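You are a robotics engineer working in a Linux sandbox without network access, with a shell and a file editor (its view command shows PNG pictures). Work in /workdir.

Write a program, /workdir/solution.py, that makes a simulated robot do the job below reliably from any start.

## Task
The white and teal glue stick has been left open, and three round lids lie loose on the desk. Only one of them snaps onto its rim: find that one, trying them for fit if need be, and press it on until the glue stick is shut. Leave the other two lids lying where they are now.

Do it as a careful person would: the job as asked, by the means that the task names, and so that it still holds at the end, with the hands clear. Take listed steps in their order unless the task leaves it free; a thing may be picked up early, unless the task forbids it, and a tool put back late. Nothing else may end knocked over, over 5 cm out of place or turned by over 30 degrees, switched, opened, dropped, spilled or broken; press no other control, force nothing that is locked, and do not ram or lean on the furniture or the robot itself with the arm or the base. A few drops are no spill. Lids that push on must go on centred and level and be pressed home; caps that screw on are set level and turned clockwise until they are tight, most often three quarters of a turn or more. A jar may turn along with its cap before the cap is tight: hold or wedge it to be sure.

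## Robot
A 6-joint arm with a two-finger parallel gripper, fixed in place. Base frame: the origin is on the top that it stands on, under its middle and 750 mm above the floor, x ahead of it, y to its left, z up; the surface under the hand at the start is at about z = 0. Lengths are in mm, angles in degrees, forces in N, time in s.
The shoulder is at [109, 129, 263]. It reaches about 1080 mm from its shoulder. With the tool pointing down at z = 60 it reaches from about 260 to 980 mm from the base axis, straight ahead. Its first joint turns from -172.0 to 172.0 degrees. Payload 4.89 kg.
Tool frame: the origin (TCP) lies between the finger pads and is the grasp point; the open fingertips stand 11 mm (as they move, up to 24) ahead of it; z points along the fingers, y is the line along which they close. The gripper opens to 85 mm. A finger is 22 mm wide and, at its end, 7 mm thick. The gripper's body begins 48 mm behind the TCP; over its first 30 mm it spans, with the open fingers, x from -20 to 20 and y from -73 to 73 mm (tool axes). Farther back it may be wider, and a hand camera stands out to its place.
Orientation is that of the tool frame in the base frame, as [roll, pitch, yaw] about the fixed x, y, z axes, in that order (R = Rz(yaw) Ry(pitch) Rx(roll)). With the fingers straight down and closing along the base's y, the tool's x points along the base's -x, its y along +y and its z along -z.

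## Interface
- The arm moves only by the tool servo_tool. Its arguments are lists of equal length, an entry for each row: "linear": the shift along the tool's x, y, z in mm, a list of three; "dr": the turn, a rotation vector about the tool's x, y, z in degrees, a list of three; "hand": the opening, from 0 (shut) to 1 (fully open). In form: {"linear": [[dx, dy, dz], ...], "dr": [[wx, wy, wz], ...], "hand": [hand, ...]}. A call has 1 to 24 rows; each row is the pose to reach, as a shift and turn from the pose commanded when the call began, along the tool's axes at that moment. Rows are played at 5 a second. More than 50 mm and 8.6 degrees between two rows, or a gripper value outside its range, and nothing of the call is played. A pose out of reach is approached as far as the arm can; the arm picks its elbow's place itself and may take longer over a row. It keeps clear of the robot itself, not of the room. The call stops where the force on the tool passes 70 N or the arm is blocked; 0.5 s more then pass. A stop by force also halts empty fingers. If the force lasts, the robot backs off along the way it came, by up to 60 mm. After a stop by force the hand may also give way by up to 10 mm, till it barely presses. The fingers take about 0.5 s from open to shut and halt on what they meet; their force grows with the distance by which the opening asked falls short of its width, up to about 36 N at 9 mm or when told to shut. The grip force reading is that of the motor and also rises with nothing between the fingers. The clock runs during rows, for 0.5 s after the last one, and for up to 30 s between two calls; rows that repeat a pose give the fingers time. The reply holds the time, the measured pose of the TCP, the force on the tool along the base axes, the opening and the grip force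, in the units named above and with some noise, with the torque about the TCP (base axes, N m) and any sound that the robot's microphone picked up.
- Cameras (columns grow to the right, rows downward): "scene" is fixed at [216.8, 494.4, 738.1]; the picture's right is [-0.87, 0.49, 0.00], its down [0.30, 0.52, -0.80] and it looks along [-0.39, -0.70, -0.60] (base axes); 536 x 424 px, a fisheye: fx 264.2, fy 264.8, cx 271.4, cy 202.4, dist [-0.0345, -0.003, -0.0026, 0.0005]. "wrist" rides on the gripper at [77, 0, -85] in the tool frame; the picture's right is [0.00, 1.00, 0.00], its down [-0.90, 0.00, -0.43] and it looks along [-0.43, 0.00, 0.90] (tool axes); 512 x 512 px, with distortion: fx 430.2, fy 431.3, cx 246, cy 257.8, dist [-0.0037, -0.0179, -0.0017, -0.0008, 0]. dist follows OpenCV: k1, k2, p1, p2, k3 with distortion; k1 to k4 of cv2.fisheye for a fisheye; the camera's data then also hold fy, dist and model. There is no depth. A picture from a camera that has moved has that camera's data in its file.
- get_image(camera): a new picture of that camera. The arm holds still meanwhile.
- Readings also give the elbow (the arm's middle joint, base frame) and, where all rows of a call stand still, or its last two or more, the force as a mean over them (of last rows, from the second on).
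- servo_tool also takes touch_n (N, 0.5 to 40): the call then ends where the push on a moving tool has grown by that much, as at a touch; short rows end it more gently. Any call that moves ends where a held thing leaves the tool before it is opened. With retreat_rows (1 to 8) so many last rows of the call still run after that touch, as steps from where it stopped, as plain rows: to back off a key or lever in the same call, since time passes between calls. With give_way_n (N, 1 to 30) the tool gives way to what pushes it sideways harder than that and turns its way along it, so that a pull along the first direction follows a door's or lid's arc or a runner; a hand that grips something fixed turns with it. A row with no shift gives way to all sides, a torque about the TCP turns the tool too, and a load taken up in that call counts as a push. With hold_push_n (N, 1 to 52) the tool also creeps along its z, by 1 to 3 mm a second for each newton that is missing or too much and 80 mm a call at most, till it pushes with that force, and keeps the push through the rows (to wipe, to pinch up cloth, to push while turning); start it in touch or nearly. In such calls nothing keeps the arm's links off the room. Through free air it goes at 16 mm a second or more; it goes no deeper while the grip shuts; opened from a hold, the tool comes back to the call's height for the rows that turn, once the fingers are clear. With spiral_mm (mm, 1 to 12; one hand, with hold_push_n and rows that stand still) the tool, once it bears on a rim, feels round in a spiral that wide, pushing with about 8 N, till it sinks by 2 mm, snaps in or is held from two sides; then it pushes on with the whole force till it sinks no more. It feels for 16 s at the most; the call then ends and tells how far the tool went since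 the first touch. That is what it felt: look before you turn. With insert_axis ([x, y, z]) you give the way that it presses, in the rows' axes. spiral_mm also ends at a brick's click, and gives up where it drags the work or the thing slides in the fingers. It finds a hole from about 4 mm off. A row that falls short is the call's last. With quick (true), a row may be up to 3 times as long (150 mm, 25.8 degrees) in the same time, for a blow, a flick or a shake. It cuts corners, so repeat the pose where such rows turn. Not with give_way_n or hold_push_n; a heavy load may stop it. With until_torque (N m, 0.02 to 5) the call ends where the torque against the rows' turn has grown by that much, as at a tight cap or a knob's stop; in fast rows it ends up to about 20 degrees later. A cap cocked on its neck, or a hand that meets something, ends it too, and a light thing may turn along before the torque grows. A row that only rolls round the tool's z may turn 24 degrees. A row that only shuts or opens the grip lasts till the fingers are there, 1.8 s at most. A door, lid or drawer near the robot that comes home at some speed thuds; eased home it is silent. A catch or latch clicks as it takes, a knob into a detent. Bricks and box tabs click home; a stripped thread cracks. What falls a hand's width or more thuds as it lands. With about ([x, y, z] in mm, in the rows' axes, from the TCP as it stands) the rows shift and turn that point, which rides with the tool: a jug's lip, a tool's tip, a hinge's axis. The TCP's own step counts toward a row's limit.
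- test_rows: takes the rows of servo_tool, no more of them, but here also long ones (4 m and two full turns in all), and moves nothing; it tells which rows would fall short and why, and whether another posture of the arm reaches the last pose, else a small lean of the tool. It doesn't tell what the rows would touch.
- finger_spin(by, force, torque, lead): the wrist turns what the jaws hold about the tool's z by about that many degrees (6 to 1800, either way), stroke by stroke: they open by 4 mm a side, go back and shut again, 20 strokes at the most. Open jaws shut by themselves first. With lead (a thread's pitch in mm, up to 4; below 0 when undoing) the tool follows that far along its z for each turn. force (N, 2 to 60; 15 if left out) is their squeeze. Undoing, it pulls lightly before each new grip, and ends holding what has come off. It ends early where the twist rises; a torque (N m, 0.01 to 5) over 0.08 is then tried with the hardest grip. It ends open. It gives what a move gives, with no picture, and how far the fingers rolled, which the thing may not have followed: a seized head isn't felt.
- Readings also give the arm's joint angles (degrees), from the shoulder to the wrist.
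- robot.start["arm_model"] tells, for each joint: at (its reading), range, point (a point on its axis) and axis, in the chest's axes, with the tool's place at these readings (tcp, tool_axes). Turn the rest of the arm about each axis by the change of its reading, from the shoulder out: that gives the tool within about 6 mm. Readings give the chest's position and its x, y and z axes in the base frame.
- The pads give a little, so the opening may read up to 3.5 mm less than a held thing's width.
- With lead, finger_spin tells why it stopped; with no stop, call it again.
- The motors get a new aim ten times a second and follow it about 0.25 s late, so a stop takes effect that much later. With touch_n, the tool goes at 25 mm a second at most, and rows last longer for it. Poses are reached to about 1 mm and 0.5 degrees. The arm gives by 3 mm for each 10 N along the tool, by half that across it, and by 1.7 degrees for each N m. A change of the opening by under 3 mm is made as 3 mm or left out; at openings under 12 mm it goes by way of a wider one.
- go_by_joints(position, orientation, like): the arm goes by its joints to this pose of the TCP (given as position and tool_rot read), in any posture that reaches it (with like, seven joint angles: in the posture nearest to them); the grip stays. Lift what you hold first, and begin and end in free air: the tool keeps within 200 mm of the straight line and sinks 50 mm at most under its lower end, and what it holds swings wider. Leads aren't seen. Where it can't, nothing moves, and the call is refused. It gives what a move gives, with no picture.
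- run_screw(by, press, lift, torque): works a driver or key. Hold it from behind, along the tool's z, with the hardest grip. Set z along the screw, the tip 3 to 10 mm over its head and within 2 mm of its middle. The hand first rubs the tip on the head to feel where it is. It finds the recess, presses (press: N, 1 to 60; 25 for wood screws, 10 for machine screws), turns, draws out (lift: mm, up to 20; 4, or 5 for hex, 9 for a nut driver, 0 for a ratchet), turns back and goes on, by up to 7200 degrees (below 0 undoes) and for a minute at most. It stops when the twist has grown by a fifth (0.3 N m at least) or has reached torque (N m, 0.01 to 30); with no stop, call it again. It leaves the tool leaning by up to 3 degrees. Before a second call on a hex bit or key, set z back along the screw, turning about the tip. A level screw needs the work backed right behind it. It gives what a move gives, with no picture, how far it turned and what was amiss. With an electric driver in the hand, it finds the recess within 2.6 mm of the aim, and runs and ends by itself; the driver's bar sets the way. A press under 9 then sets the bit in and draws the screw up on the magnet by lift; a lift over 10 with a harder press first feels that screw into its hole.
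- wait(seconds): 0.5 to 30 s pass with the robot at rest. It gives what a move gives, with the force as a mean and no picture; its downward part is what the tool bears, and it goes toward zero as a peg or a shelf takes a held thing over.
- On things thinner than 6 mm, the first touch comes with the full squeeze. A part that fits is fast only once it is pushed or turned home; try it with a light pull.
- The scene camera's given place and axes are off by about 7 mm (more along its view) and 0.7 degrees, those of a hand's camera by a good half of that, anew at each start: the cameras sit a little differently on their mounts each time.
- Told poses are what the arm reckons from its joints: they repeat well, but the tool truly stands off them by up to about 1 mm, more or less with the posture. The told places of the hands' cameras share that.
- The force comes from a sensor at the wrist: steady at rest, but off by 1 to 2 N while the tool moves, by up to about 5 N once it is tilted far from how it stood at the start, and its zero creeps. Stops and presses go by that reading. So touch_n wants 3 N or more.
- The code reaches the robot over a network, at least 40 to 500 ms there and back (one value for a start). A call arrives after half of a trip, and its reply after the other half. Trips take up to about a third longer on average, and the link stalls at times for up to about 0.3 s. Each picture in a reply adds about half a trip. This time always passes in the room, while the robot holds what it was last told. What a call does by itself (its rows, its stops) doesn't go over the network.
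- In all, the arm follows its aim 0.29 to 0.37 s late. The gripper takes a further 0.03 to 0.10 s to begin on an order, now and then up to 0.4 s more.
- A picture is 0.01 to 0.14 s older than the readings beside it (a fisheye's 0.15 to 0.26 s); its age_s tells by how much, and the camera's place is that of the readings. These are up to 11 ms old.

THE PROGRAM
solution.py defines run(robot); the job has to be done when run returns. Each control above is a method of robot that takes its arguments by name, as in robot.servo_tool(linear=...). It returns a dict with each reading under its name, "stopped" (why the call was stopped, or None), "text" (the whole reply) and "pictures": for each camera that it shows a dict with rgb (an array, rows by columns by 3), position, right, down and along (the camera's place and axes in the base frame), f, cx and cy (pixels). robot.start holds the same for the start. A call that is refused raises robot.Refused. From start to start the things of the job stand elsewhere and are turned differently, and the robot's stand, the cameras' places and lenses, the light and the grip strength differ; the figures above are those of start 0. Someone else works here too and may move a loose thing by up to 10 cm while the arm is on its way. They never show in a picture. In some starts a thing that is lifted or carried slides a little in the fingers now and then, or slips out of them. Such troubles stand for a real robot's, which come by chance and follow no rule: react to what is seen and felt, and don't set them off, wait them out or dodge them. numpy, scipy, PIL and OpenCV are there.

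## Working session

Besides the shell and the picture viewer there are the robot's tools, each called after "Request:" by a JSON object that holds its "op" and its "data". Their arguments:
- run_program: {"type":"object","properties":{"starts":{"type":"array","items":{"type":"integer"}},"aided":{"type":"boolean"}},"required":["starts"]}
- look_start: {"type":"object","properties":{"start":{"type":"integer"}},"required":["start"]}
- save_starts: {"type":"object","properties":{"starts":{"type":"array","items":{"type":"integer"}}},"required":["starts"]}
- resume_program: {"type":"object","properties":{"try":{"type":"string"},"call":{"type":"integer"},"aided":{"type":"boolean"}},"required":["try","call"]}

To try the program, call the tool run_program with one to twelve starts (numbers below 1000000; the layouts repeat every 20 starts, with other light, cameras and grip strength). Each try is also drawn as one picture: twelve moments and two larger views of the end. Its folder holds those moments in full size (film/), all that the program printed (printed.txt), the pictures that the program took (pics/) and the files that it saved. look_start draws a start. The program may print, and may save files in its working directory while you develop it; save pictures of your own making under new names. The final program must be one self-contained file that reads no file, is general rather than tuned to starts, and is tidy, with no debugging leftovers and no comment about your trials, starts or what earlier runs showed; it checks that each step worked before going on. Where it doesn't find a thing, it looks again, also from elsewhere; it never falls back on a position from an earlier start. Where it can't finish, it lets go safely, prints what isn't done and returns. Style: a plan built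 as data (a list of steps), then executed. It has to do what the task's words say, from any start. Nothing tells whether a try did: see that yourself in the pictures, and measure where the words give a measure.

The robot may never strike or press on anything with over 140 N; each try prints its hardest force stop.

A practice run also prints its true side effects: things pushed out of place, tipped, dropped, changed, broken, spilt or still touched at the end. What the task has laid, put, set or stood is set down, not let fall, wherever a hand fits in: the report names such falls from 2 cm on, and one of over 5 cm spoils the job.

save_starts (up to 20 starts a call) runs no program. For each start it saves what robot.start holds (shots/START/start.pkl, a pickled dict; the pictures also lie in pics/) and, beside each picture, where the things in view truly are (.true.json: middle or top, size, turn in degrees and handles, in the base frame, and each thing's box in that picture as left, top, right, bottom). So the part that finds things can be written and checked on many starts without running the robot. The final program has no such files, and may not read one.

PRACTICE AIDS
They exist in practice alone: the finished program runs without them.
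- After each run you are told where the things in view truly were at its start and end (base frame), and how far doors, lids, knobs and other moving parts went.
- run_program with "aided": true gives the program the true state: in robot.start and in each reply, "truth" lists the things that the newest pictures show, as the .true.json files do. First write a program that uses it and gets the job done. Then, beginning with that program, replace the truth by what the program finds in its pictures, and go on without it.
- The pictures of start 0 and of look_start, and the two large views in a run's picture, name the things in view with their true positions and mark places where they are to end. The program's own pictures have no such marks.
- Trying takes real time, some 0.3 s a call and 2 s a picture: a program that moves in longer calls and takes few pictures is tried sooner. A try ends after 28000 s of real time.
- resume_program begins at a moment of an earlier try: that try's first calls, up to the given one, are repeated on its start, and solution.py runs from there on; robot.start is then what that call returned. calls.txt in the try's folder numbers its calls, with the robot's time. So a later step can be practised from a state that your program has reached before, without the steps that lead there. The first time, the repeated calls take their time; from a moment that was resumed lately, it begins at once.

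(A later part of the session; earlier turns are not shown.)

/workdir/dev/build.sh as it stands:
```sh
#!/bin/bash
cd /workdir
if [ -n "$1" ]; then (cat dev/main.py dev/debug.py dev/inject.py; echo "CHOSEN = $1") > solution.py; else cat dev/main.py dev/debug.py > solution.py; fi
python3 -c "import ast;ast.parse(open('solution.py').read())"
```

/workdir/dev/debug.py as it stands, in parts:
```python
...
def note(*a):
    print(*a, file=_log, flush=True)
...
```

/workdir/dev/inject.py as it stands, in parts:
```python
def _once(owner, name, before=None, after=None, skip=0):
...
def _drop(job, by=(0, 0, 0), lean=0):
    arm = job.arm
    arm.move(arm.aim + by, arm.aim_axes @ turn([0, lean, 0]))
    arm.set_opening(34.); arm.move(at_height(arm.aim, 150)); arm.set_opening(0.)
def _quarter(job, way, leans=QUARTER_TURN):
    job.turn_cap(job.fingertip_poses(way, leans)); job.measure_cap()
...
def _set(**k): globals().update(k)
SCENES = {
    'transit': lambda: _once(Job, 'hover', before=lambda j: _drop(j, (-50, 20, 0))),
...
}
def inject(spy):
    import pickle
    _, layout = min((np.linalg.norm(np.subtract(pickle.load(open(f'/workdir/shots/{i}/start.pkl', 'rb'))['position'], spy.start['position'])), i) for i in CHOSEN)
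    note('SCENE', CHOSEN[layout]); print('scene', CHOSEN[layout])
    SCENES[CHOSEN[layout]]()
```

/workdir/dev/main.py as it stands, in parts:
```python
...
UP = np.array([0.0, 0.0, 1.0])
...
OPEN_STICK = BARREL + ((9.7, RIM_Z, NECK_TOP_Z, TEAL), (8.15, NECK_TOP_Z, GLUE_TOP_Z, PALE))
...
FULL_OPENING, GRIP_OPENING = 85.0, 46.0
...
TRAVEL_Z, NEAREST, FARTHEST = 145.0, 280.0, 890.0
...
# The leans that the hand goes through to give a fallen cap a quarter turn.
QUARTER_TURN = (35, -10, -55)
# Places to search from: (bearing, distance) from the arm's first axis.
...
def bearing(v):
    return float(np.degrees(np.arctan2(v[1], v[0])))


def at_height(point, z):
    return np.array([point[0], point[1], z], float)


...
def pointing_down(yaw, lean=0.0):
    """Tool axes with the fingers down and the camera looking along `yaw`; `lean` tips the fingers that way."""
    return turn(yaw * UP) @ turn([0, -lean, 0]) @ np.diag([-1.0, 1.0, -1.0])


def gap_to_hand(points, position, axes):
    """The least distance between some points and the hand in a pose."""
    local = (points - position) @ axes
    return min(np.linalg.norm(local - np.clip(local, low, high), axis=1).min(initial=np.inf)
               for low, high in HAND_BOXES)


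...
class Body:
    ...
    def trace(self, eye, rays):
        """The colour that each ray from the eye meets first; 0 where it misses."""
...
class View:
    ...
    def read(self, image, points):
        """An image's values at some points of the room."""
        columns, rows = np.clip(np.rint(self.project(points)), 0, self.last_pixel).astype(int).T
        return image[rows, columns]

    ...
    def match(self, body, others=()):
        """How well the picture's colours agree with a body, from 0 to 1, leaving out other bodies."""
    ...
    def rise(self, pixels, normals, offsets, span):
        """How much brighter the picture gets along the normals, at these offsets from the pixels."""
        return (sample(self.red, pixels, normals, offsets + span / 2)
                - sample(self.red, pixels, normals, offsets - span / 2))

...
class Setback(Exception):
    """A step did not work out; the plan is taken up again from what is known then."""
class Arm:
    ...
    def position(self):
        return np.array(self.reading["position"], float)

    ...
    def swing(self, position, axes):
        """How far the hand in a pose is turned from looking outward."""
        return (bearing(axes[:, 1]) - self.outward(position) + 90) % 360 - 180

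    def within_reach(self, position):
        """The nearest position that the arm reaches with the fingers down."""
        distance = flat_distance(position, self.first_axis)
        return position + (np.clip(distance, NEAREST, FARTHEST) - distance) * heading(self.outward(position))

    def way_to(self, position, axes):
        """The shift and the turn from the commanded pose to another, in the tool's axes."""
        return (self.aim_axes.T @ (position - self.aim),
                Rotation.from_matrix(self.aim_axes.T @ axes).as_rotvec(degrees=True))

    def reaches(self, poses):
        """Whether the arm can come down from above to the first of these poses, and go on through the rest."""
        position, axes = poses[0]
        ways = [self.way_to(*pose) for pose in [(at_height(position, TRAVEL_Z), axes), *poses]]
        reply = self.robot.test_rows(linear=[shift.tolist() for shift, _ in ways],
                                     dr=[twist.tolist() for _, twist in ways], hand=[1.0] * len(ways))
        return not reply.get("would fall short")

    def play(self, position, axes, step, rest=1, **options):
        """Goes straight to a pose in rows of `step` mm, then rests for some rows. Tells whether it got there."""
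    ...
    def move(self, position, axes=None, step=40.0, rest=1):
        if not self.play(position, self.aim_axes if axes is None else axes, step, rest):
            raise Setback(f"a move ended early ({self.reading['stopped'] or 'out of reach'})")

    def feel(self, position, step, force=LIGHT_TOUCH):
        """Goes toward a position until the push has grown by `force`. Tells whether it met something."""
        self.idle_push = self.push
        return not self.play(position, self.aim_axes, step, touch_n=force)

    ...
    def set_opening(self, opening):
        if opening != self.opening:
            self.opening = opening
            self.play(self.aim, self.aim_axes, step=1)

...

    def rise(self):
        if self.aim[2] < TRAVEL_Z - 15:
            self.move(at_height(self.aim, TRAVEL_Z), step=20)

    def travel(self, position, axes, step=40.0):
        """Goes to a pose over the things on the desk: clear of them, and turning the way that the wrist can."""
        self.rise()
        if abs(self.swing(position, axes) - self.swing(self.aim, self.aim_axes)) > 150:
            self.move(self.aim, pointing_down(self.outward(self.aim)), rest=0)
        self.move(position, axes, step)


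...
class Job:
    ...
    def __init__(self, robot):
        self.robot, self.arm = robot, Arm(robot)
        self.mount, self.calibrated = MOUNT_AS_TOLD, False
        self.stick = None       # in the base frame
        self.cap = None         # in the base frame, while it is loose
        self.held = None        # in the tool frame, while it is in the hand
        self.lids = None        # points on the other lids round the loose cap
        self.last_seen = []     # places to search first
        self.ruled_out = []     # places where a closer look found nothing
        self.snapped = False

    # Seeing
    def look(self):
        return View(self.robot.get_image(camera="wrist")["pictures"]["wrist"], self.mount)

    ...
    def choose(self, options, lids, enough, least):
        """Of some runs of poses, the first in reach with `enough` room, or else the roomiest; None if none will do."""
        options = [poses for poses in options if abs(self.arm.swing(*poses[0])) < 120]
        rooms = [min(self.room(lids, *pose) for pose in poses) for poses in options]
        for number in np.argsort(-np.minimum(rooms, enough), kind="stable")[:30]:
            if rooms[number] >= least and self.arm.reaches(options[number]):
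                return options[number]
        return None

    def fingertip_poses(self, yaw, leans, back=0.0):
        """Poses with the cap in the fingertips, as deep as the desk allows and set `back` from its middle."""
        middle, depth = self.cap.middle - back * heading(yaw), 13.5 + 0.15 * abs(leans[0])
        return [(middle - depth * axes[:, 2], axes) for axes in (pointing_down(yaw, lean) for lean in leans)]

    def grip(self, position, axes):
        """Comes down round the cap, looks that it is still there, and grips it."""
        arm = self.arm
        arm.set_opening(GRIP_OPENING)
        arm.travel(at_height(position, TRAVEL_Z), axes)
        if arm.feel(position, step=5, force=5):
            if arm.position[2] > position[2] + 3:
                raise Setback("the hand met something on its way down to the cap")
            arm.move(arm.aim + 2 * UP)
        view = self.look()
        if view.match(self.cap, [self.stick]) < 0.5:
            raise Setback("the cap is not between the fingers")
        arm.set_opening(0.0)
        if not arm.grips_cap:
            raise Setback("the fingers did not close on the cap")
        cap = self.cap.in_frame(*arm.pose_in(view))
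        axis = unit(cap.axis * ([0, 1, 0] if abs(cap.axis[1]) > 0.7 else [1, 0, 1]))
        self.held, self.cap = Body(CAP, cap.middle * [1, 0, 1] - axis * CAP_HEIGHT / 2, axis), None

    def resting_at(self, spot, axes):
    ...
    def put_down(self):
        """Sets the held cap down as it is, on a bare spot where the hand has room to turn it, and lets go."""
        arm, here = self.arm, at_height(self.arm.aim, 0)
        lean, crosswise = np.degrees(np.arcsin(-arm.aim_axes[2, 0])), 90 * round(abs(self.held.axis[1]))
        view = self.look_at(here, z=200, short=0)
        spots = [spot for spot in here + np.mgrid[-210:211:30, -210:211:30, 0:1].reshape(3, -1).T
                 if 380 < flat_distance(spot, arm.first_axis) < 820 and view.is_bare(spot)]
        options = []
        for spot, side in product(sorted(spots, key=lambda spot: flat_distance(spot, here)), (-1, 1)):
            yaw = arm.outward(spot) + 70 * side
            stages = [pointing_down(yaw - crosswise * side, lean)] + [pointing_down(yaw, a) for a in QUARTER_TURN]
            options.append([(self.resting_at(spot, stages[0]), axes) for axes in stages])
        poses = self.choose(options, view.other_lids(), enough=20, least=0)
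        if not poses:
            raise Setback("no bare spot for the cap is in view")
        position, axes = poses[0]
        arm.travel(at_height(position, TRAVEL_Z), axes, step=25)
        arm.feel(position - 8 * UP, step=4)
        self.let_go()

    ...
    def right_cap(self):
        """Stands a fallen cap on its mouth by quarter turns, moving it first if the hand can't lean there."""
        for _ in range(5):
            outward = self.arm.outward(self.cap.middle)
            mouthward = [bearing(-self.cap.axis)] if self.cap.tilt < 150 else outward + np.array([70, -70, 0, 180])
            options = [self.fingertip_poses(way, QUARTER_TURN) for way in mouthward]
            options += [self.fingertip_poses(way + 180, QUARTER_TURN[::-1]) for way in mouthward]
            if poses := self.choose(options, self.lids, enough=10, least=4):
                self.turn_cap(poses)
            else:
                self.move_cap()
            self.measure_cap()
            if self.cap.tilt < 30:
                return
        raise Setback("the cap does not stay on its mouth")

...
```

View /tmp/m.png

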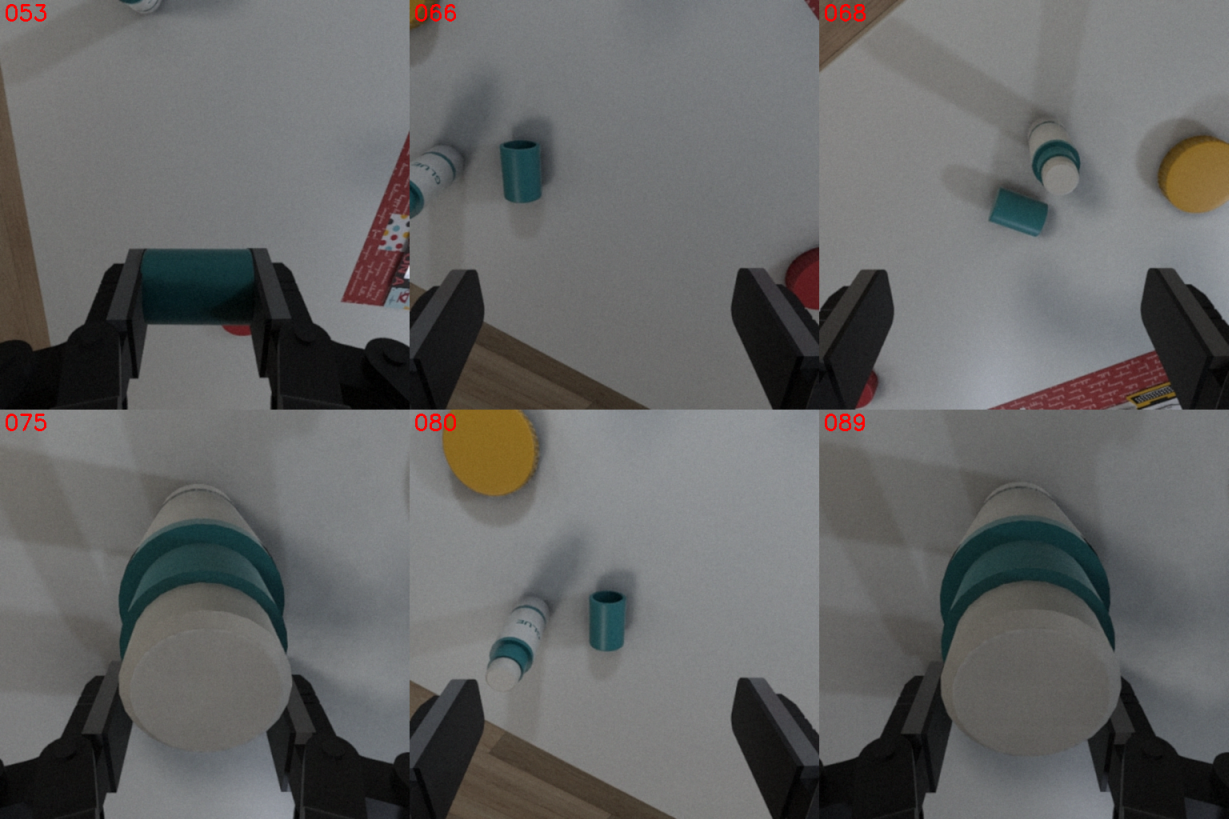

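```bash
cd /workdir; cp dev/main.py dev/main_v4.py; python3 - <<'EOF'
s=open('dev/main.py').read()
def sub(a,b,new):
    global s
    i=s.index(a); j=s.index(b,i); s=s[:i]+new+s[j:]
def rep(a,b):
    global s
    assert s.count(a)==1,(a,s.count(a)); s=s.replace(a,b)
rep('''def gap_to_hand(''','''def alike(pose, other):
    """Whether two poses of the hand are within about 8 mm and 20 degrees of each other."""
    return np.linalg.norm(pose[0] - other[0]) < 8 and np.trace(pose[1].T @ other[1]) > 2.88


def gap_to_hand(''')
sub('    def reaches(self, poses):','        reply = self.robot.test_rows','''    def reaches(self, poses):
        """Whether the arm can come down to the first of these poses, go through them, and rise from the last."""
        first, last = ((at_height(position, TRAVEL_Z), axes) for position, axes in (poses[0], poses[-1]))
        ways = [self.way_to(*pose) for pose in (first, *poses, last)]
''')
sub('    def rise(self):\n        if self.aim','    def travel(','''    def rise(self):
        """Lifts the hand clear of the things on the desk, straightening it if the arm can't go on otherwise."""
        above = at_height(self.aim, TRAVEL_Z)
        if self.aim[2] < TRAVEL_Z - 15 and not self.play(above, self.aim_axes, step=20):
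            if self.reading["stopped"]:
                raise Setback(f"the lift ended early ({self.reading['stopped']})")
            self.move(self.within_reach(above), pointing_down(bearing(self.aim_axes[:, 1]) - 90), step=20)

''')
rep('''        self.snapped = False
''','''        self.misgrips = []      # poses in which the hand did not get hold of the cap
        self.snapped = False
''')
rep('''        options = [poses for poses in options if abs(self.arm.swing(*poses[0])) < 120]
''','''        options = [poses for poses in options if abs(self.arm.swing(*poses[0])) < 120
                   and not any(alike(poses[0], pose) for pose in self.misgrips)]
''')
sub('    def grip(self, position','        cap = self.cap.in_frame','''    def grip(self, position, axes):
        """Comes down round the cap, looks that it is still there unless the glue stick hides it, and grips it."""
        arm, stick = self.arm, replace(self.stick, shape=OPEN_STICK)
        self.misgrips.append((position, axes))
        arm.set_opening(GRIP_OPENING)
        arm.travel(at_height(position, TRAVEL_Z), axes)
        if arm.feel(position, step=5, force=5):
            if arm.position[2] > position[2] + 3:
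                raise Setback("the hand met something on its way down to the cap")
            arm.move(arm.aim + 2 * UP)
        view = self.look()
        hidden = stick.trace(view.eye, (self.cap.middle - view.eye)[None]).any()
        if not hidden and view.match(self.cap, [stick]) < 0.5:
            raise Setback("the cap is not between the fingers")
        arm.set_opening(0.0)
        if not arm.grips_cap:
            raise Setback("the fingers did not close on the cap")
        self.misgrips = []
''')
rep('[pointing_down(yaw, a) for a in QUARTER_TURN]\n','[pointing_down(yaw, a) for a in QUARTER_TURN]\n')
rep('enough=20, least=0','enough=35, least=0')
rep('QUARTER_TURN = (35, -10, -55)','QUARTER_TURN = (-55, -10, 35)')
rep('''            options = [self.fingertip_poses(way, QUARTER_TURN) for way in mouthward]
            options += [self.fingertip_poses(way + 180, QUARTER_TURN[::-1]) for way in mouthward]
''','''            options = [self.fingertip_poses(way, QUARTER_TURN[::-1]) for way in mouthward]
            options += [self.fingertip_poses(way + 180, QUARTER_TURN) for way in mouthward]
''')
open('dev/main.py','w').write(s)
d=open('dev/inject.py').read()
d=d.replace('leans=QUARTER_TURN)','leans=QUARTER_TURN[::-1])').replace('way + 180, QUARTER_TURN[::-1])','way + 180, QUARTER_TURN)')
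d=d.replace("SCENES = {",'''def _random(job):
    rng = np.random.default_rng(); arm = job.arm
    t = rng.uniform(0.3, 1.0); by = at_height(t * (job.stick.foot - arm.aim), 0) + np.r_[rng.normal(0, 15, 2), 0]
    arm.move(arm.aim + by)
    _drop(job, (0, 0, 0), -rng.uniform(10, 35))
SCENES = {
    'random': lambda: _once(Job, 'hover', before=_random),''')
i=d.index('def inject(spy)')
d=d[:i]+'''def inject(spy):
    import pickle
    layout = 0 if isinstance(CHOSEN, str) else min((np.linalg.norm(np.subtract(pickle.load(open(f'/workdir/shots/{i}/start.pkl', 'rb'))['position'], spy.start['position'])), i) for i in CHOSEN)[1]
    scene = CHOSEN if isinstance(CHOSEN, str) else CHOSEN[layout]
    note('SCENE', scene); print('scene', scene)
    SCENES[scene]()
'''
open('dev/inject.py','w').write(d)
EOF
awk 'length>120{print FILENAME": "FNR": "length}' dev/main.py
for s in 025_start106 026_start11716; do sed -n '20,60p' runs/$s/calls.txt | awk '{printf "%s:%s ", $2, substr($4,1,1)}'; echo; done
dev/build.sh
```

```text
30.9:s 33.0:s 33.1:g 34.9:s 35.0:g 37.7:s 37.7:g 39.0:s 39.0:g 40.2:s 40.3:g 42.1:s 43.6:s 44.7:s 44.8:g 47.5:s 47.5:g 50.0:s 53.6:s 55.1:s 56.4:s 57.7:s 59.5:s 60.8:s 62.1:s 63.6:s 65.1:s 66.2:s 66.2:g 
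32.5:s 34.6:s 34.7:g 37.4:s 37.4:g 40.1:s 40.2:g 41.4:s 41.5:g 42.8:s 42.8:g 44.7:s 46.2:s 47.4:s 47.4:g 50.1:s 50.2:g 51.5:s 51.5:g 52.8:s 52.9:g 55.5:s 59.2:s 60.8:s 62.1:s 63.4:s 64.7:s 66.5:s 67.8:s 69.1:s 70.6:s 72.1:s 73.2:s 73.3:g 
```

Request:
{"op": "run_program", "data": {"starts": [106,11716,10615,8413,12817], "aided": true}}

```text
start 106: the program ran to its end; ended at 55 s after 37 calls; force stops 0; side effects: none; picture: runs/027_start106/film.png
truly, at the start (base frame, mm): glue stick middle [586.0, 63.0, 41.0], turned 2.0 degrees; lid middle [514.0, 10.0, 8.0], turned 0.0 degrees; glue stick cap middle [570.0, 10.0, 18.0], turned 0.0 degrees
truly, at the end (base frame, mm): glue stick middle [585.0, 64.0, 41.0], turned 4.0 degrees; glue stick cap middle [585.0, 64.0, 80.0], turned -19.0 degrees; lid middle [514.0, 10.0, 8.0], turned 0.0 degrees; self-adhesive button middle [475.0, 271.0, 4.0], turned 20.0 degrees; heart sticker middle [500.0, 303.0, 2.0], turned 0.0 degrees; short piece of twine middle [463.0, 291.0, 3.0]; long piece of twine middle [580.0, 328.0, 5.0]; ticket booth sticker middle [631.0, 333.0, 6.0], turned 0.0 degrees; scrapbook page middle [520.0, 346.0, 2.0], turned -5.0 degrees; lid middle [864.0, 30.0, 8.0], turned 0.0 degrees; self-adhesive button middle [835.0, 320.0, 3.0], turned 0.0 degrees; self-adhesive button middle [885.0, 325.0, 3.0], turned 25.0 degrees; star sticker middle [450.0, 453.0, 3.0], turned 0.0 degrees
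The glue stick is shut.

start 11716: the program ran to its end; ended at 61 s after 39 calls; force stops 0; side effects: none; picture: runs/027_start11716/film.png
truly, at the start (base frame, mm): glue stick middle [746.0, 19.0, 41.0], turned -45.0 degrees; self-adhesive button middle [475.0, 271.0, 4.0], turned 20.0 degrees; short piece of twine middle [463.0, 291.0, 3.0]; heart sticker middle [500.0, 303.0, 2.0], turned 0.0 degrees; long piece of twine middle [580.0, 328.0, 5.0]; scrapbook page middle [520.0, 346.0, 2.0], turned -5.0 degrees; ticket booth sticker middle [631.0, 333.0, 6.0], turned 0.0 degrees; star sticker middle [450.0, 453.0, 3.0], turned 0.0 degrees; brown tape roll middle [264.0, 337.0, 3.0], turned 0.0 degrees; lid middle [505.0, 10.0, 8.0], turned 0.0 degrees; glue stick cap middle [570.0, 10.0, 18.0], turned 0.0 degrees; film strip paper middle [210.0, 243.0, 0.0], its own corners [[202.0, 216.0, 0.0], [234.0, 227.0, 0.0], [219.0, 270.0, 0.0], [186.0, 260.0, 0.0]], 100% lying open; thin tape roll middle [243.0, 417.0, 3.0], turned 0.0 degrees; paper film frame middle [194.0, 282.0, 3.0], its own corners [[188.0, 267.0, 2.0], [206.0, 271.0, 2.0], [199.0, 296.0, 3.0], [181.0, 292.0, 3.0]], 100% lying open; paper camera middle [188.0, 243.0, 2.0], its own corners [[166.0, 225.0, 2.0], [192.0, 214.0, 2.0], [210.0, 261.0, 2.0], [185.0, 272.0, 3.0]], 100% lying open; paper clock face middle [184.0, 245.0, 1.0], its own corners [[170.0, 231.0, 1.0], [199.0, 231.0, 1.0], [198.0, 260.0, 2.0], [169.0, 260.0, 2.0]], 100% lying open
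truly, at the end (base frame, mm): glue stick middle [746.0, 19.0, 41.0], turned -45.0 degrees; glue stick cap middle [746.0, 19.0, 80.0], turned 1.0 degrees; lid middle [855.0, 30.0, 8.0], turned 0.0 degrees; lid middle [505.0, 10.0, 8.0], turned 0.0 degrees; self-adhesive button middle [835.0, 320.0, 3.0], turned 0.0 degrees; ticket booth sticker middle [631.0, 333.0, 6.0], turned 0.0 degrees; self-adhesive button middle [885.0, 325.0, 3.0], turned 25.0 degrees; long piece of twine middle [580.0, 328.0, 5.0]; scrapbook page middle [520.0, 346.0, 2.0], turned -5.0 degrees; self-adhesive button middle [475.0, 271.0, 4.0], turned 20.0 degrees; heart sticker middle [500.0, 303.0, 2.0], turned 0.0 degrees; self-adhesive button middle [985.0, 325.0, 3.0], turned 75.0 degrees; short piece of twine middle [463.0, 291.0, 3.0]; card middle [880.0, 410.0, 0.0], turned 4.0 degrees
The glue stick is shut.

start 10615: the program ran to its end; ended at 170 s after 96 calls; force stops 0; side effects: none; picture: runs/027_start10615/film.png
truly, at the start (base frame, mm): glue stick middle [396.0, 60.0, 41.0], turned -112.0 degrees; glue stick cap middle [570.0, 10.0, 18.0], turned 0.0 degrees
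truly, at the end (base frame, mm): glue stick middle [397.0, 60.0, 41.0], turned -112.0 degrees; glue stick cap middle [397.0, 60.0, 80.0], turned 34.0 degrees; lid middle [320.0, 79.0, 8.0], turned 0.0 degrees; self-adhesive button middle [475.0, 271.0, 4.0], turned 20.0 degrees; lid middle [670.0, 99.0, 8.0], turned 0.0 degrees; scrapbook page middle [520.0, 346.0, 2.0], turned -5.0 degrees
Could not slip the cap over the neck: a move ended early (stopped in row 7: the held thing left the tool; the commanded pose is now the measured one).
The glue stick is shut.

start 8413: the program ran to its end; ended at 216 s after 106 calls; force stops 0; side effects: none; picture: runs/027_start8413/film.png
truly, at the start (base frame, mm): glue stick middle [393.0, -19.0, 41.0], turned 174.0 degrees; self-adhesive button middle [475.0, 271.0, 4.0], turned 20.0 degrees; heart sticker middle [500.0, 303.0, 2.0], turned 0.0 degrees; short piece of twine middle [463.0, 291.0, 3.0]; long piece of twine middle [580.0, 328.0, 5.0]; scrapbook page middle [520.0, 346.0, 2.0], turned -5.0 degrees; ticket booth sticker middle [631.0, 333.0, 6.0], turned 0.0 degrees; star sticker middle [450.0, 453.0, 3.0], turned 0.0 degrees; lid middle [670.0, 79.0, 8.0], turned 0.0 degrees; brown tape roll middle [264.0, 337.0, 3.0], turned 0.0 degrees; glue stick cap middle [570.0, 10.0, 18.0], turned 0.0 degrees; checked paper scrap middle [470.0, 562.0, 0.0], its own corners [[425.0, 551.0, 0.0], [509.0, 538.0, 0.0], [515.0, 573.0, 0.0], [431.0, 586.0, 0.0]], 100% lying open
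truly, at the end (base frame, mm): glue stick middle [393.0, -19.0, 41.0], turned 174.0 degrees; glue stick cap middle [393.0, -19.0, 80.0], turned 72.0 degrees; lid middle [320.0, 59.0, 8.0], turned 0.0 degrees; lid middle [670.0, 79.0, 8.0], turned 0.0 degrees; self-adhesive button middle [475.0, 271.0, 4.0], turned 20.0 degrees; short piece of twine middle [463.0, 291.0, 3.0]; film strip paper middle [210.0, 243.0, 0.0], its own corners [[202.0, 216.0, 0.0], [234.0, 227.0, 0.0], [219.0, 270.0, 0.0], [186.0, 260.0, 0.0]], 100% lying open; black paper offcut middle [164.0, 216.0, 0.0], its own corners [[157.0, 175.0, 0.0], [199.0, 208.0, 0.0], [175.0, 254.0, 0.0], [123.0, 226.0, 0.0]], 100% lying open; paper camera middle [188.0, 243.0, 2.0], its own corners [[166.0, 225.0, 2.0], [192.0, 214.0, 2.0], [210.0, 261.0, 2.0], [185.0, 272.0, 3.0]], 100% lying open; heart sticker middle [500.0, 303.0, 2.0], turned 0.0 degrees; white tape roll middle [132.0, 244.0, 7.0], turned 0.0 degrees; round paper tag middle [171.0, 277.0, 3.0], its own corners [[152.0, 257.0, 2.0], [192.0, 257.0, 3.0], [190.0, 297.0, 4.0], [149.0, 297.0, 3.0]], 100% lying open; paper ticket middle [131.0, 245.0, 2.0], its own corners [[123.0, 226.0, 2.0], [153.0, 245.0, 2.0], [140.0, 264.0, 3.0], [110.0, 244.0, 2.0]], 100% lying open; starry paper card middle [124.0, 238.0, 1.0], its own corners [[89.0, 217.0, 1.0], [164.0, 212.0, 1.0], [159.0, 260.0, 2.0], [84.0, 262.0, 2.0]], 100% lying open; brown tape roll middle [264.0, 337.0, 3.0], turned 0.0 degrees; backing card middle [148.0, 269.0, 2.0], its own corners [[77.0, 222.0, 1.0], [204.0, 208.0, 1.0], [220.0, 314.0, 3.0], [89.0, 331.0, 4.0]], 100% lying open
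Could not slip the cap over the neck: a move ended early (stopped in row 8: the held thing left the tool; the commanded pose is now the measured one).
The glue stick is shut.

start 12817: the program ran to its end; ended at 161 s after 88 calls; force stops 0; side effects: none; picture: runs/027_start12817/film.png
truly, at the start (base frame, mm): glue stick middle [346.0, 83.0, 41.0], turned 48.0 degrees; self-adhesive button middle [475.0, 271.0, 4.0], turned 20.0 degrees; glue stick cap middle [570.0, 10.0, 18.0], turned 0.0 degrees; short piece of twine middle [463.0, 291.0, 3.0]; heart sticker middle [500.0, 303.0, 2.0], turned 0.0 degrees; long piece of twine middle [580.0, 328.0, 5.0]; scrapbook page middle [520.0, 346.0, 2.0], turned -5.0 degrees; ticket booth sticker middle [631.0, 333.0, 6.0], turned 0.0 degrees; lid middle [670.0, -15.0, 8.0], turned 0.0 degrees; lid middle [320.0, -35.0, 8.0], turned 0.0 degrees
truly, at the end (base frame, mm): glue stick middle [346.0, 83.0, 41.0], turned 48.0 degrees; glue stick cap middle [346.0, 83.0, 80.0], turned 166.0 degrees; lid middle [320.0, -35.0, 8.0], turned 0.0 degrees; short piece of twine middle [463.0, 291.0, 3.0]; white tape roll middle [132.0, 244.0, 7.0], turned 0.0 degrees; brown tape roll middle [264.0, 337.0, 3.0], turned 0.0 degrees; backing card middle [148.0, 269.0, 2.0], its own corners [[77.0, 222.0, 1.0], [204.0, 208.0, 1.0], [220.0, 314.0, 3.0], [89.0, 331.0, 4.0]], 100% lying open; lid middle [670.0, -15.0, 8.0], turned 0.0 degrees; scrapbook page middle [520.0, 346.0, 2.0], turned -5.0 degrees; long piece of twine middle [580.0, 328.0, 5.0]; thin tape roll middle [243.0, 417.0, 3.0], turned 0.0 degrees; ticket booth sticker middle [631.0, 333.0, 6.0], turned 0.0 degrees; scalloped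 paper offcut middle [241.0, 480.0, 3.0], its own corners [[197.0, 428.0, 9.0], [295.0, 507.0, 3.0], [286.0, 520.0, 0.0], [191.0, 466.0, 2.0]], 100% lying open
Could not take the cap: the lift ended early (stopped in row 7: the held thing left the tool; the commanded pose is now the measured one).
The glue stick is shut.
```

```bash
cd /workdir && wc -l dev/main.py && sed -n 1,330p dev/main.py
```

```text
990 dev/main.py
"""Shuts the open glue stick with the one lid that fits its rim.

The wrist camera finds the stick, and the lid that is as wide as its rim (the cap), by fitting
their shapes to the pictures. The hand takes the cap from above, measures how it sits between the
fingers, lines it up over the neck, lowers it by feel and presses until it snaps. The other lids
are only kept clear of. Lengths are in mm, angles in degrees and forces in N.
"""
from dataclasses import dataclass, replace
from itertools import product
from typing import Callable, NamedTuple

import cv2
import numpy as np
from scipy import ndimage
from scipy.spatial.transform import Rotation

ORIGIN = np.zeros(3)
UP = np.array([0.0, 0.0, 1.0])

# Round things are stacks of cylinders: (radius, from height, to height, colour).
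PALE, TEAL = 1, 2
CAP_RADIUS, CAP_HEIGHT, LID_HEIGHT = 12.7, 35.5, 15.0
RIM_Z, NECK_TOP_Z, GLUE_TOP_Z = 62.2, 74.4, 82.0
CAP = ((CAP_RADIUS, 0.0, CAP_HEIGHT - 1, TEAL), (CAP_RADIUS - 0.4, CAP_HEIGHT - 1, CAP_HEIGHT, TEAL))
BARREL = ((12.25, 0.0, 58.7, PALE), (12.25, 58.7, RIM_Z, TEAL))
OPEN_STICK = BARREL + ((9.7, RIM_Z, NECK_TOP_Z, TEAL), (8.15, NECK_TOP_Z, GLUE_TOP_Z, PALE))
SHUT_STICK = BARREL + tuple((r, RIM_Z + low, RIM_Z + high, c) for r, low, high, c in CAP)

# The camera's shift and turn from its told place, and the pixels by which blur eats into a dark outline.
MOUNT_AS_TOLD = np.array([0, 0, 0, 0, 0, 0, 0.6])
GOOD_SIGHTING, GOOD_HOLD = 0.2, 0.3

# How far off a guess is likely to be. Each row is a motion: a shift and a turn.
ON_DESK = np.diag([10.0, 10, 1, 0, 0, 0])[:3]
NEAR_DESK = np.diag([10.0, 10, 5, 0, 0, 15])[[0, 1, 2, 5]]
ANY_POSE = np.diag([10.0, 10, 10, 10, 10, 15])
BETWEEN_PADS = np.diag([3.0, 1, 5, 0, 5, 0])[[0, 1, 2, 4]]

# The hand. Its boxes, in tool axes, hold the fingers, the body, and the wrist with the camera.
FULL_OPENING, GRIP_OPENING = 85.0, 46.0
FINGERTIP, WRIST_LENGTH = 24.0, 242.0
HAND_BOXES = (((-11, -32, -10), (11, 32, FINGERTIP)),
              ((-20, -73, -78), (20, 73, -10)),
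              ((-45, -45, -300), (100, 45, -75)))
TRAVEL_Z, NEAREST, FARTHEST = 145.0, 280.0, 890.0
LIGHT_TOUCH, PRESS_IN_GRIP, PRESS_ON_TOP = 3.5, 22.0, 28.0
GIVE_PER_NEWTON = 0.3

# The leans that the hand goes through to give a fallen cap a quarter turn.
QUARTER_TURN = (-55, -10, 35)
# Places to search from: (bearing, distance) from the arm's first axis.
SURVEY = ((0, 340), (-45, 340), (35, 340), (-85, 340), (0, 620), (-40, 620), (25, 620))
# Places to measure the glue stick from, as look_at takes them. The last two are spares.
STICK_VIEWS = ((0, 240, 0, 0), (-55, 140, 0, 40), (0, 140, -40, 0), (55, 140, 0, -40),
               (-80, 140, 0, 40), (80, 140, 0, -40))
# Where to aim beside the neck's middle while the cap catches on it: (distance, bearing).
FEELERS = ((0, 0), (0, 0)) + tuple((far, way) for far in (0.7, 1.4) for way in (0, 180, 120, 300, 60, 240))
ATTEMPTS = 12


# ---------------------------------------------------------------------------------------- geometry

def unit(v):
    return v / np.linalg.norm(v, axis=-1, keepdims=True)


def turn(rotvec):
    return Rotation.from_rotvec(rotvec, degrees=True).as_matrix()


def heading(angle):
    return np.array([np.cos(np.radians(angle)), np.sin(np.radians(angle)), 0.0])


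def bearing(v):
    return float(np.degrees(np.arctan2(v[1], v[0])))


def at_height(point, z):
    return np.array([point[0], point[1], z], float)


def flat_distance(a, b):
    return float(np.hypot(*(a - b)[:2]))


def pointing_down(yaw, lean=0.0):
    """Tool axes with the fingers down and the camera looking along `yaw`; `lean` tips the fingers that way."""
    return turn(yaw * UP) @ turn([0, -lean, 0]) @ np.diag([-1.0, 1.0, -1.0])


def alike(pose, other):
    """Whether two poses of the hand are within about 8 mm and 20 degrees of each other."""
    return np.linalg.norm(pose[0] - other[0]) < 8 and np.trace(pose[1].T @ other[1]) > 2.88


def gap_to_hand(points, position, axes):
    """The least distance between some points and the hand in a pose."""
    local = (points - position) @ axes
    return min(np.linalg.norm(local - np.clip(local, low, high), axis=1).min(initial=np.inf)
               for low, high in HAND_BOXES)


@dataclass(frozen=True, eq=False)
class Body:
    """A round thing: its shape, the middle of its foot (the cap's foot is its mouth), and its axis."""
    shape: tuple
    foot: np.ndarray
    axis: np.ndarray

    @property
    def middle(self):
        return self.foot + self.axis * self.shape[-1][2] / 2

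    @property
    def tilt(self):
        return float(np.degrees(np.arccos(np.clip(self.axis[2], -1, 1))))

    def shifted(self, by):
        return replace(self, foot=self.foot + by)

    def flipped(self):
        return Body(self.shape, 2 * self.middle - self.foot, -self.axis)

    def in_frame(self, position, axes):
        return Body(self.shape, axes.T @ (self.foot - position), axes.T @ self.axis)

    def from_frame(self, position, axes):
        return Body(self.shape, position + axes @ self.foot, axes @ self.axis)

    def tipping(self, motion):
        """The turn motion[3:], less its spin about the axis, which changes nothing in a round thing."""
        return turn(motion[3:] - (motion[3:] @ self.axis) * self.axis)

    def carry(self, points, motion):
        """Points of the body after it is shifted by motion[:3] and tipped about its middle by motion[3:]."""
        return (points - self.middle) @ self.tipping(motion).T + self.middle + motion[:3]

    def moved(self, motion):
        return Body(self.shape, self.carry(self.foot, motion), self.tipping(motion) @ self.axis)

    def spokes(self, eye, angles):
        """Unit vectors square to the axis, at these angles from the side that faces the eye."""
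        side = unit(np.cross(self.axis, eye - self.foot) + 1e-9)
        angles = np.radians(angles)[:, None]
        return np.cos(angles) * np.cross(side, self.axis) + np.sin(angles) * side

    def trace(self, eye, rays):
        """The colour that each ray from the eye meets first; 0 where it misses."""
        frame = np.column_stack([*self.spokes(eye, [0, 90]), self.axis])
        start, way = (eye - self.foot) @ frame, rays @ frame
        a = np.maximum(way[:, 0] ** 2 + way[:, 1] ** 2, 1e-12)
        b = way[:, :2] @ start[:2]
        climb = np.where(np.abs(way[:, 2]) < 1e-9, 1e-9, way[:, 2])
        nearest, colours = np.full(len(way), np.inf), np.zeros(len(way), int)
        for radius, low, high, colour in self.shape:
            root = b * b - a * (start[:2] @ start[:2] - radius ** 2)
            half = np.sqrt(np.maximum(root, 0))
            ends = (low - start[2]) / climb, (high - start[2]) / climb
            enter = np.maximum((-b - half) / a, np.minimum(*ends))
            leave = np.minimum((-b + half) / a, np.maximum(*ends))
            hit = (root > 0) & (enter < leave) & (enter > 0) & (enter < nearest)
            nearest[hit], colours[hit] = enter[hit], colour
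        return colours

    def lines(self, eye):
        """Points and tangents on the circles and the side lines of all parts."""
        spokes = self.spokes(eye, np.arange(0, 360, 6))
        distance = (eye - self.foot) @ spokes[0]
        points, tangents = [], []
        for radius, height in {(r, z) for r, low, high, _ in self.shape for z in (low, high)}:
            points.append(self.foot + height * self.axis + radius * spokes)
            tangents.append(np.cross(self.axis, spokes))
        for radius, low, high, _ in self.shape:
            if distance > radius:
                heights = np.arange(low + 1, high - 0.9, 2.0)[:, None]
                angle = np.degrees(np.arccos(radius / distance))
                for spoke in self.spokes(eye, [-angle, angle]):
                    points.append(self.foot + heights * self.axis + radius * spoke)
                    tangents.append(np.tile(self.axis, (len(heights), 1)))
        return np.vstack(points), np.vstack(tangents)


# ------------------------------------------------------------------------------------------ vision

def sample(image, pixels, normals, offsets):
    """The image's values along a line through each pixel."""
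    at = pixels[:, None] + offsets[..., None] * normals[:, None]
    return ndimage.map_coordinates(image, [at[..., 1], at[..., 0]], order=1, mode="nearest")


class View:
    """A wrist picture, with the camera's place corrected by `mount`."""

    def __init__(self, picture, mount):
        self.told_eye = np.array(picture["position"], float)
        self.told_axes = Rotation.from_matrix(
            np.column_stack([picture[key] for key in ("right", "down", "along")])).as_matrix()
        self.lens = np.array([[picture["f"], 0, picture["cx"]],
                              [0, picture.get("fy", picture["f"]), picture["cy"]], [0, 0, 1.0]])
        self.dist = np.array(picture.get("dist", np.zeros(5)), float)
        self.set_mount(mount)

        rgb = picture["rgb"].astype(np.float32)
        brightest = rgb.max(axis=2)
        grey = rgb[(np.ptp(rgb, axis=2) < 0.2 * brightest) & (rgb.min(axis=2) > 60) & (brightest < 250)]
        if len(grey) > 0.1 * brightest.size:
            rgb /= np.median(grey / grey.mean(axis=1, keepdims=True), axis=0)
        self.red = cv2.GaussianBlur(rgb[..., 0], (0, 0), 0.6)
        smooth = cv2.GaussianBlur(rgb, (0, 0), 1.0)
        r, g, b = np.moveaxis(smooth, 2, 0)
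        self.value = smooth.max(axis=2)
        self.saturation = np.ptp(smooth, axis=2) / (self.value + 10)
        self.teal = (g - r > 0.24 * g + 3) & (np.abs(b - 1.05 * g) < 0.33 * (g - r) + 2)
        self.last_pixel = np.array(brightest.shape[::-1]) - 1

    def set_mount(self, mount):
        self.eye = self.told_eye + self.told_axes @ mount[:3]
        self.axes = self.told_axes @ turn(mount[3:6])
        self.blur = mount[6]

    def project(self, points):
        local = (np.atleast_2d(points) - self.eye) @ self.axes
        x, y = np.clip(local[:, :2] / np.maximum(local[:, 2:], 1.0), -1.2, 1.2).T
        k1, k2, p1, p2, k3 = self.dist
        r2 = x * x + y * y
        scale = 1 + r2 * (k1 + r2 * (k2 + r2 * k3))
        bent = np.column_stack([x * scale + 2 * p1 * x * y + p2 * (r2 + 2 * x * x),
                                y * scale + 2 * p2 * x * y + p1 * (r2 + 2 * y * y)])
        return bent * np.diag(self.lens)[:2] + self.lens[:2, 2]

    def rays(self, pixels):
        flat = cv2.undistortPoints(np.asarray(pixels, float).reshape(-1, 1, 2), self.lens, self.dist)
        return np.column_stack([flat[:, 0], np.ones(len(flat))]) @ self.axes.T

    def on_level(self, pixels, z):
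        rays = self.rays(pixels)
        return self.eye + rays * ((z - self.eye[2]) / np.minimum(rays[:, 2:], -1e-3))

    def inside(self, pixels, margin=0):
        return np.all((pixels >= margin) & (pixels <= self.last_pixel - margin), axis=-1)

    def read(self, image, points):
        """An image's values at some points of the room."""
        columns, rows = np.clip(np.rint(self.project(points)), 0, self.last_pixel).astype(int).T
        return image[rows, columns]

    def blobs(self):
        """The middles of the teal patches that have about the size of a cap or a collar."""
        labels, count = ndimage.label(ndimage.binary_dilation(self.teal))
        for label in range(1, count + 1):
            rows, columns = np.nonzero((labels == label) & self.teal)
            middle = np.array([columns.mean(), rows.mean()])
            distance = np.linalg.norm(self.on_level(middle, 40.0) - self.eye)
            area = len(rows) * (distance / self.lens[0, 0]) ** 2
            if len(rows) > 25 and 50 < area < 2500 and distance < 1100 and self.inside(middle, 12):
                yield middle

    def other_lids(self):
        """Points on the coloured things that are not teal, all taken to be as high as a lid."""
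        rows, columns = np.nonzero(((self.saturation > 0.4) & (self.value > 35) & ~self.teal)[::4, ::4])
        if not len(rows):
            return np.zeros((0, 3))
        return self.on_level(4.0 * np.column_stack([columns, rows]), LID_HEIGHT)

    def is_bare(self, spot):
        """Whether nothing but the plain desk is seen round a spot."""
        points = spot + np.mgrid[-36:37:6, -36:37:6, 0:1].reshape(3, -1).T
        return bool(self.inside(self.project(points)).all()
                    and self.read(self.saturation, points).max() < 0.18
                    and self.read(self.value, points).min() > 0.5 * np.median(self.value))

    def draw(self, body, margin=5):
        """The pixels round a body, and the colour that it would give each of them."""
        outline = self.project(body.lines(self.eye)[0])
        low = np.clip(outline.min(axis=0) - margin, 0, self.last_pixel).astype(int)
        high = np.clip(outline.max(axis=0) + margin, 0, self.last_pixel).astype(int)
        pixels = np.mgrid[low[0]:high[0] + 1, low[1]:high[1] + 1].reshape(2, -1).T
        return pixels, body.trace(self.eye, self.rays(pixels))

    def lay_over(self, body, pixel):
        """Slides a body over the desk until its teal part is centred on a pixel."""
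        z = np.mean([body.foot[2] + body.axis[2] * (low + high) / 2
                     for _, low, high, colour in body.shape if colour == TEAL])
        goal = self.on_level(pixel, z)[0]
        body = body.shifted(at_height(goal - body.middle, 0))
        for _ in range(2):
            pixels, colours = self.draw(body, 1)
            if (colours == TEAL).any():
                body = body.shifted(goal - self.on_level(pixels[colours == TEAL].mean(axis=0), z)[0])
        return body

    def match(self, body, others=()):
        """How well the picture's colours agree with a body, from 0 to 1, leaving out other bodies."""
        pixels, colours = self.draw(body)
        free, rays = np.ones(len(pixels), bool), self.rays(pixels)
        for other in others:
            free &= other.trace(self.eye, rays) == 0
        at, colours = (pixels[free, 1], pixels[free, 0]), colours[free]
        seen, drawn = self.teal[at], colours == TEAL
        score = (seen & drawn).sum() / max((seen | drawn).sum(), 1)
        if (colours == PALE).any():
            score *= np.mean(self.saturation[at][colours == PALE] < 0.3)
        return float(score)

    def shade_of_foot(self, cap):
        """How bright the foot of a cap is, as a share of its brighter parts."""
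        disc = cap.foot + np.vstack([radius * cap.spokes(self.eye, np.arange(0, 360, 20)) for radius in (3, 5, 7)])
        pixels, colours = self.draw(cap, 0)
        whole = self.value[pixels[:, 1], pixels[:, 0]][colours == TEAL]
        return float(np.median(self.read(self.value, disc)) / np.percentile(whole, 75))

    def rise(self, pixels, normals, offsets, span):
        """How much brighter the picture gets along the normals, at these offsets from the pixels."""
        return (sample(self.red, pixels, normals, offsets + span / 2)
                - sample(self.red, pixels, normals, offsets - span / 2))

    def steepest(self, pixels, normals):
        """The exact places of the edges that lie near some pixels."""
        window = np.arange(-2.0, 2.1, 0.25)
        for _ in range(2):
            rise = self.rise(pixels, normals, window, 1.0)
            weights = np.maximum(rise - 0.3 * rise.max(axis=1, keepdims=True), 0) + 1e-6
            pixels = pixels + (weights @ window / weights.sum(axis=1))[:, None] * normals
        return pixels

    def outline(self, body, reach, others=()):
        """Finds the teal outline of a body within `reach` pixels of where it is expected."""
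        points, tangents = body.lines(self.eye)
        pixels = self.project(points)
```

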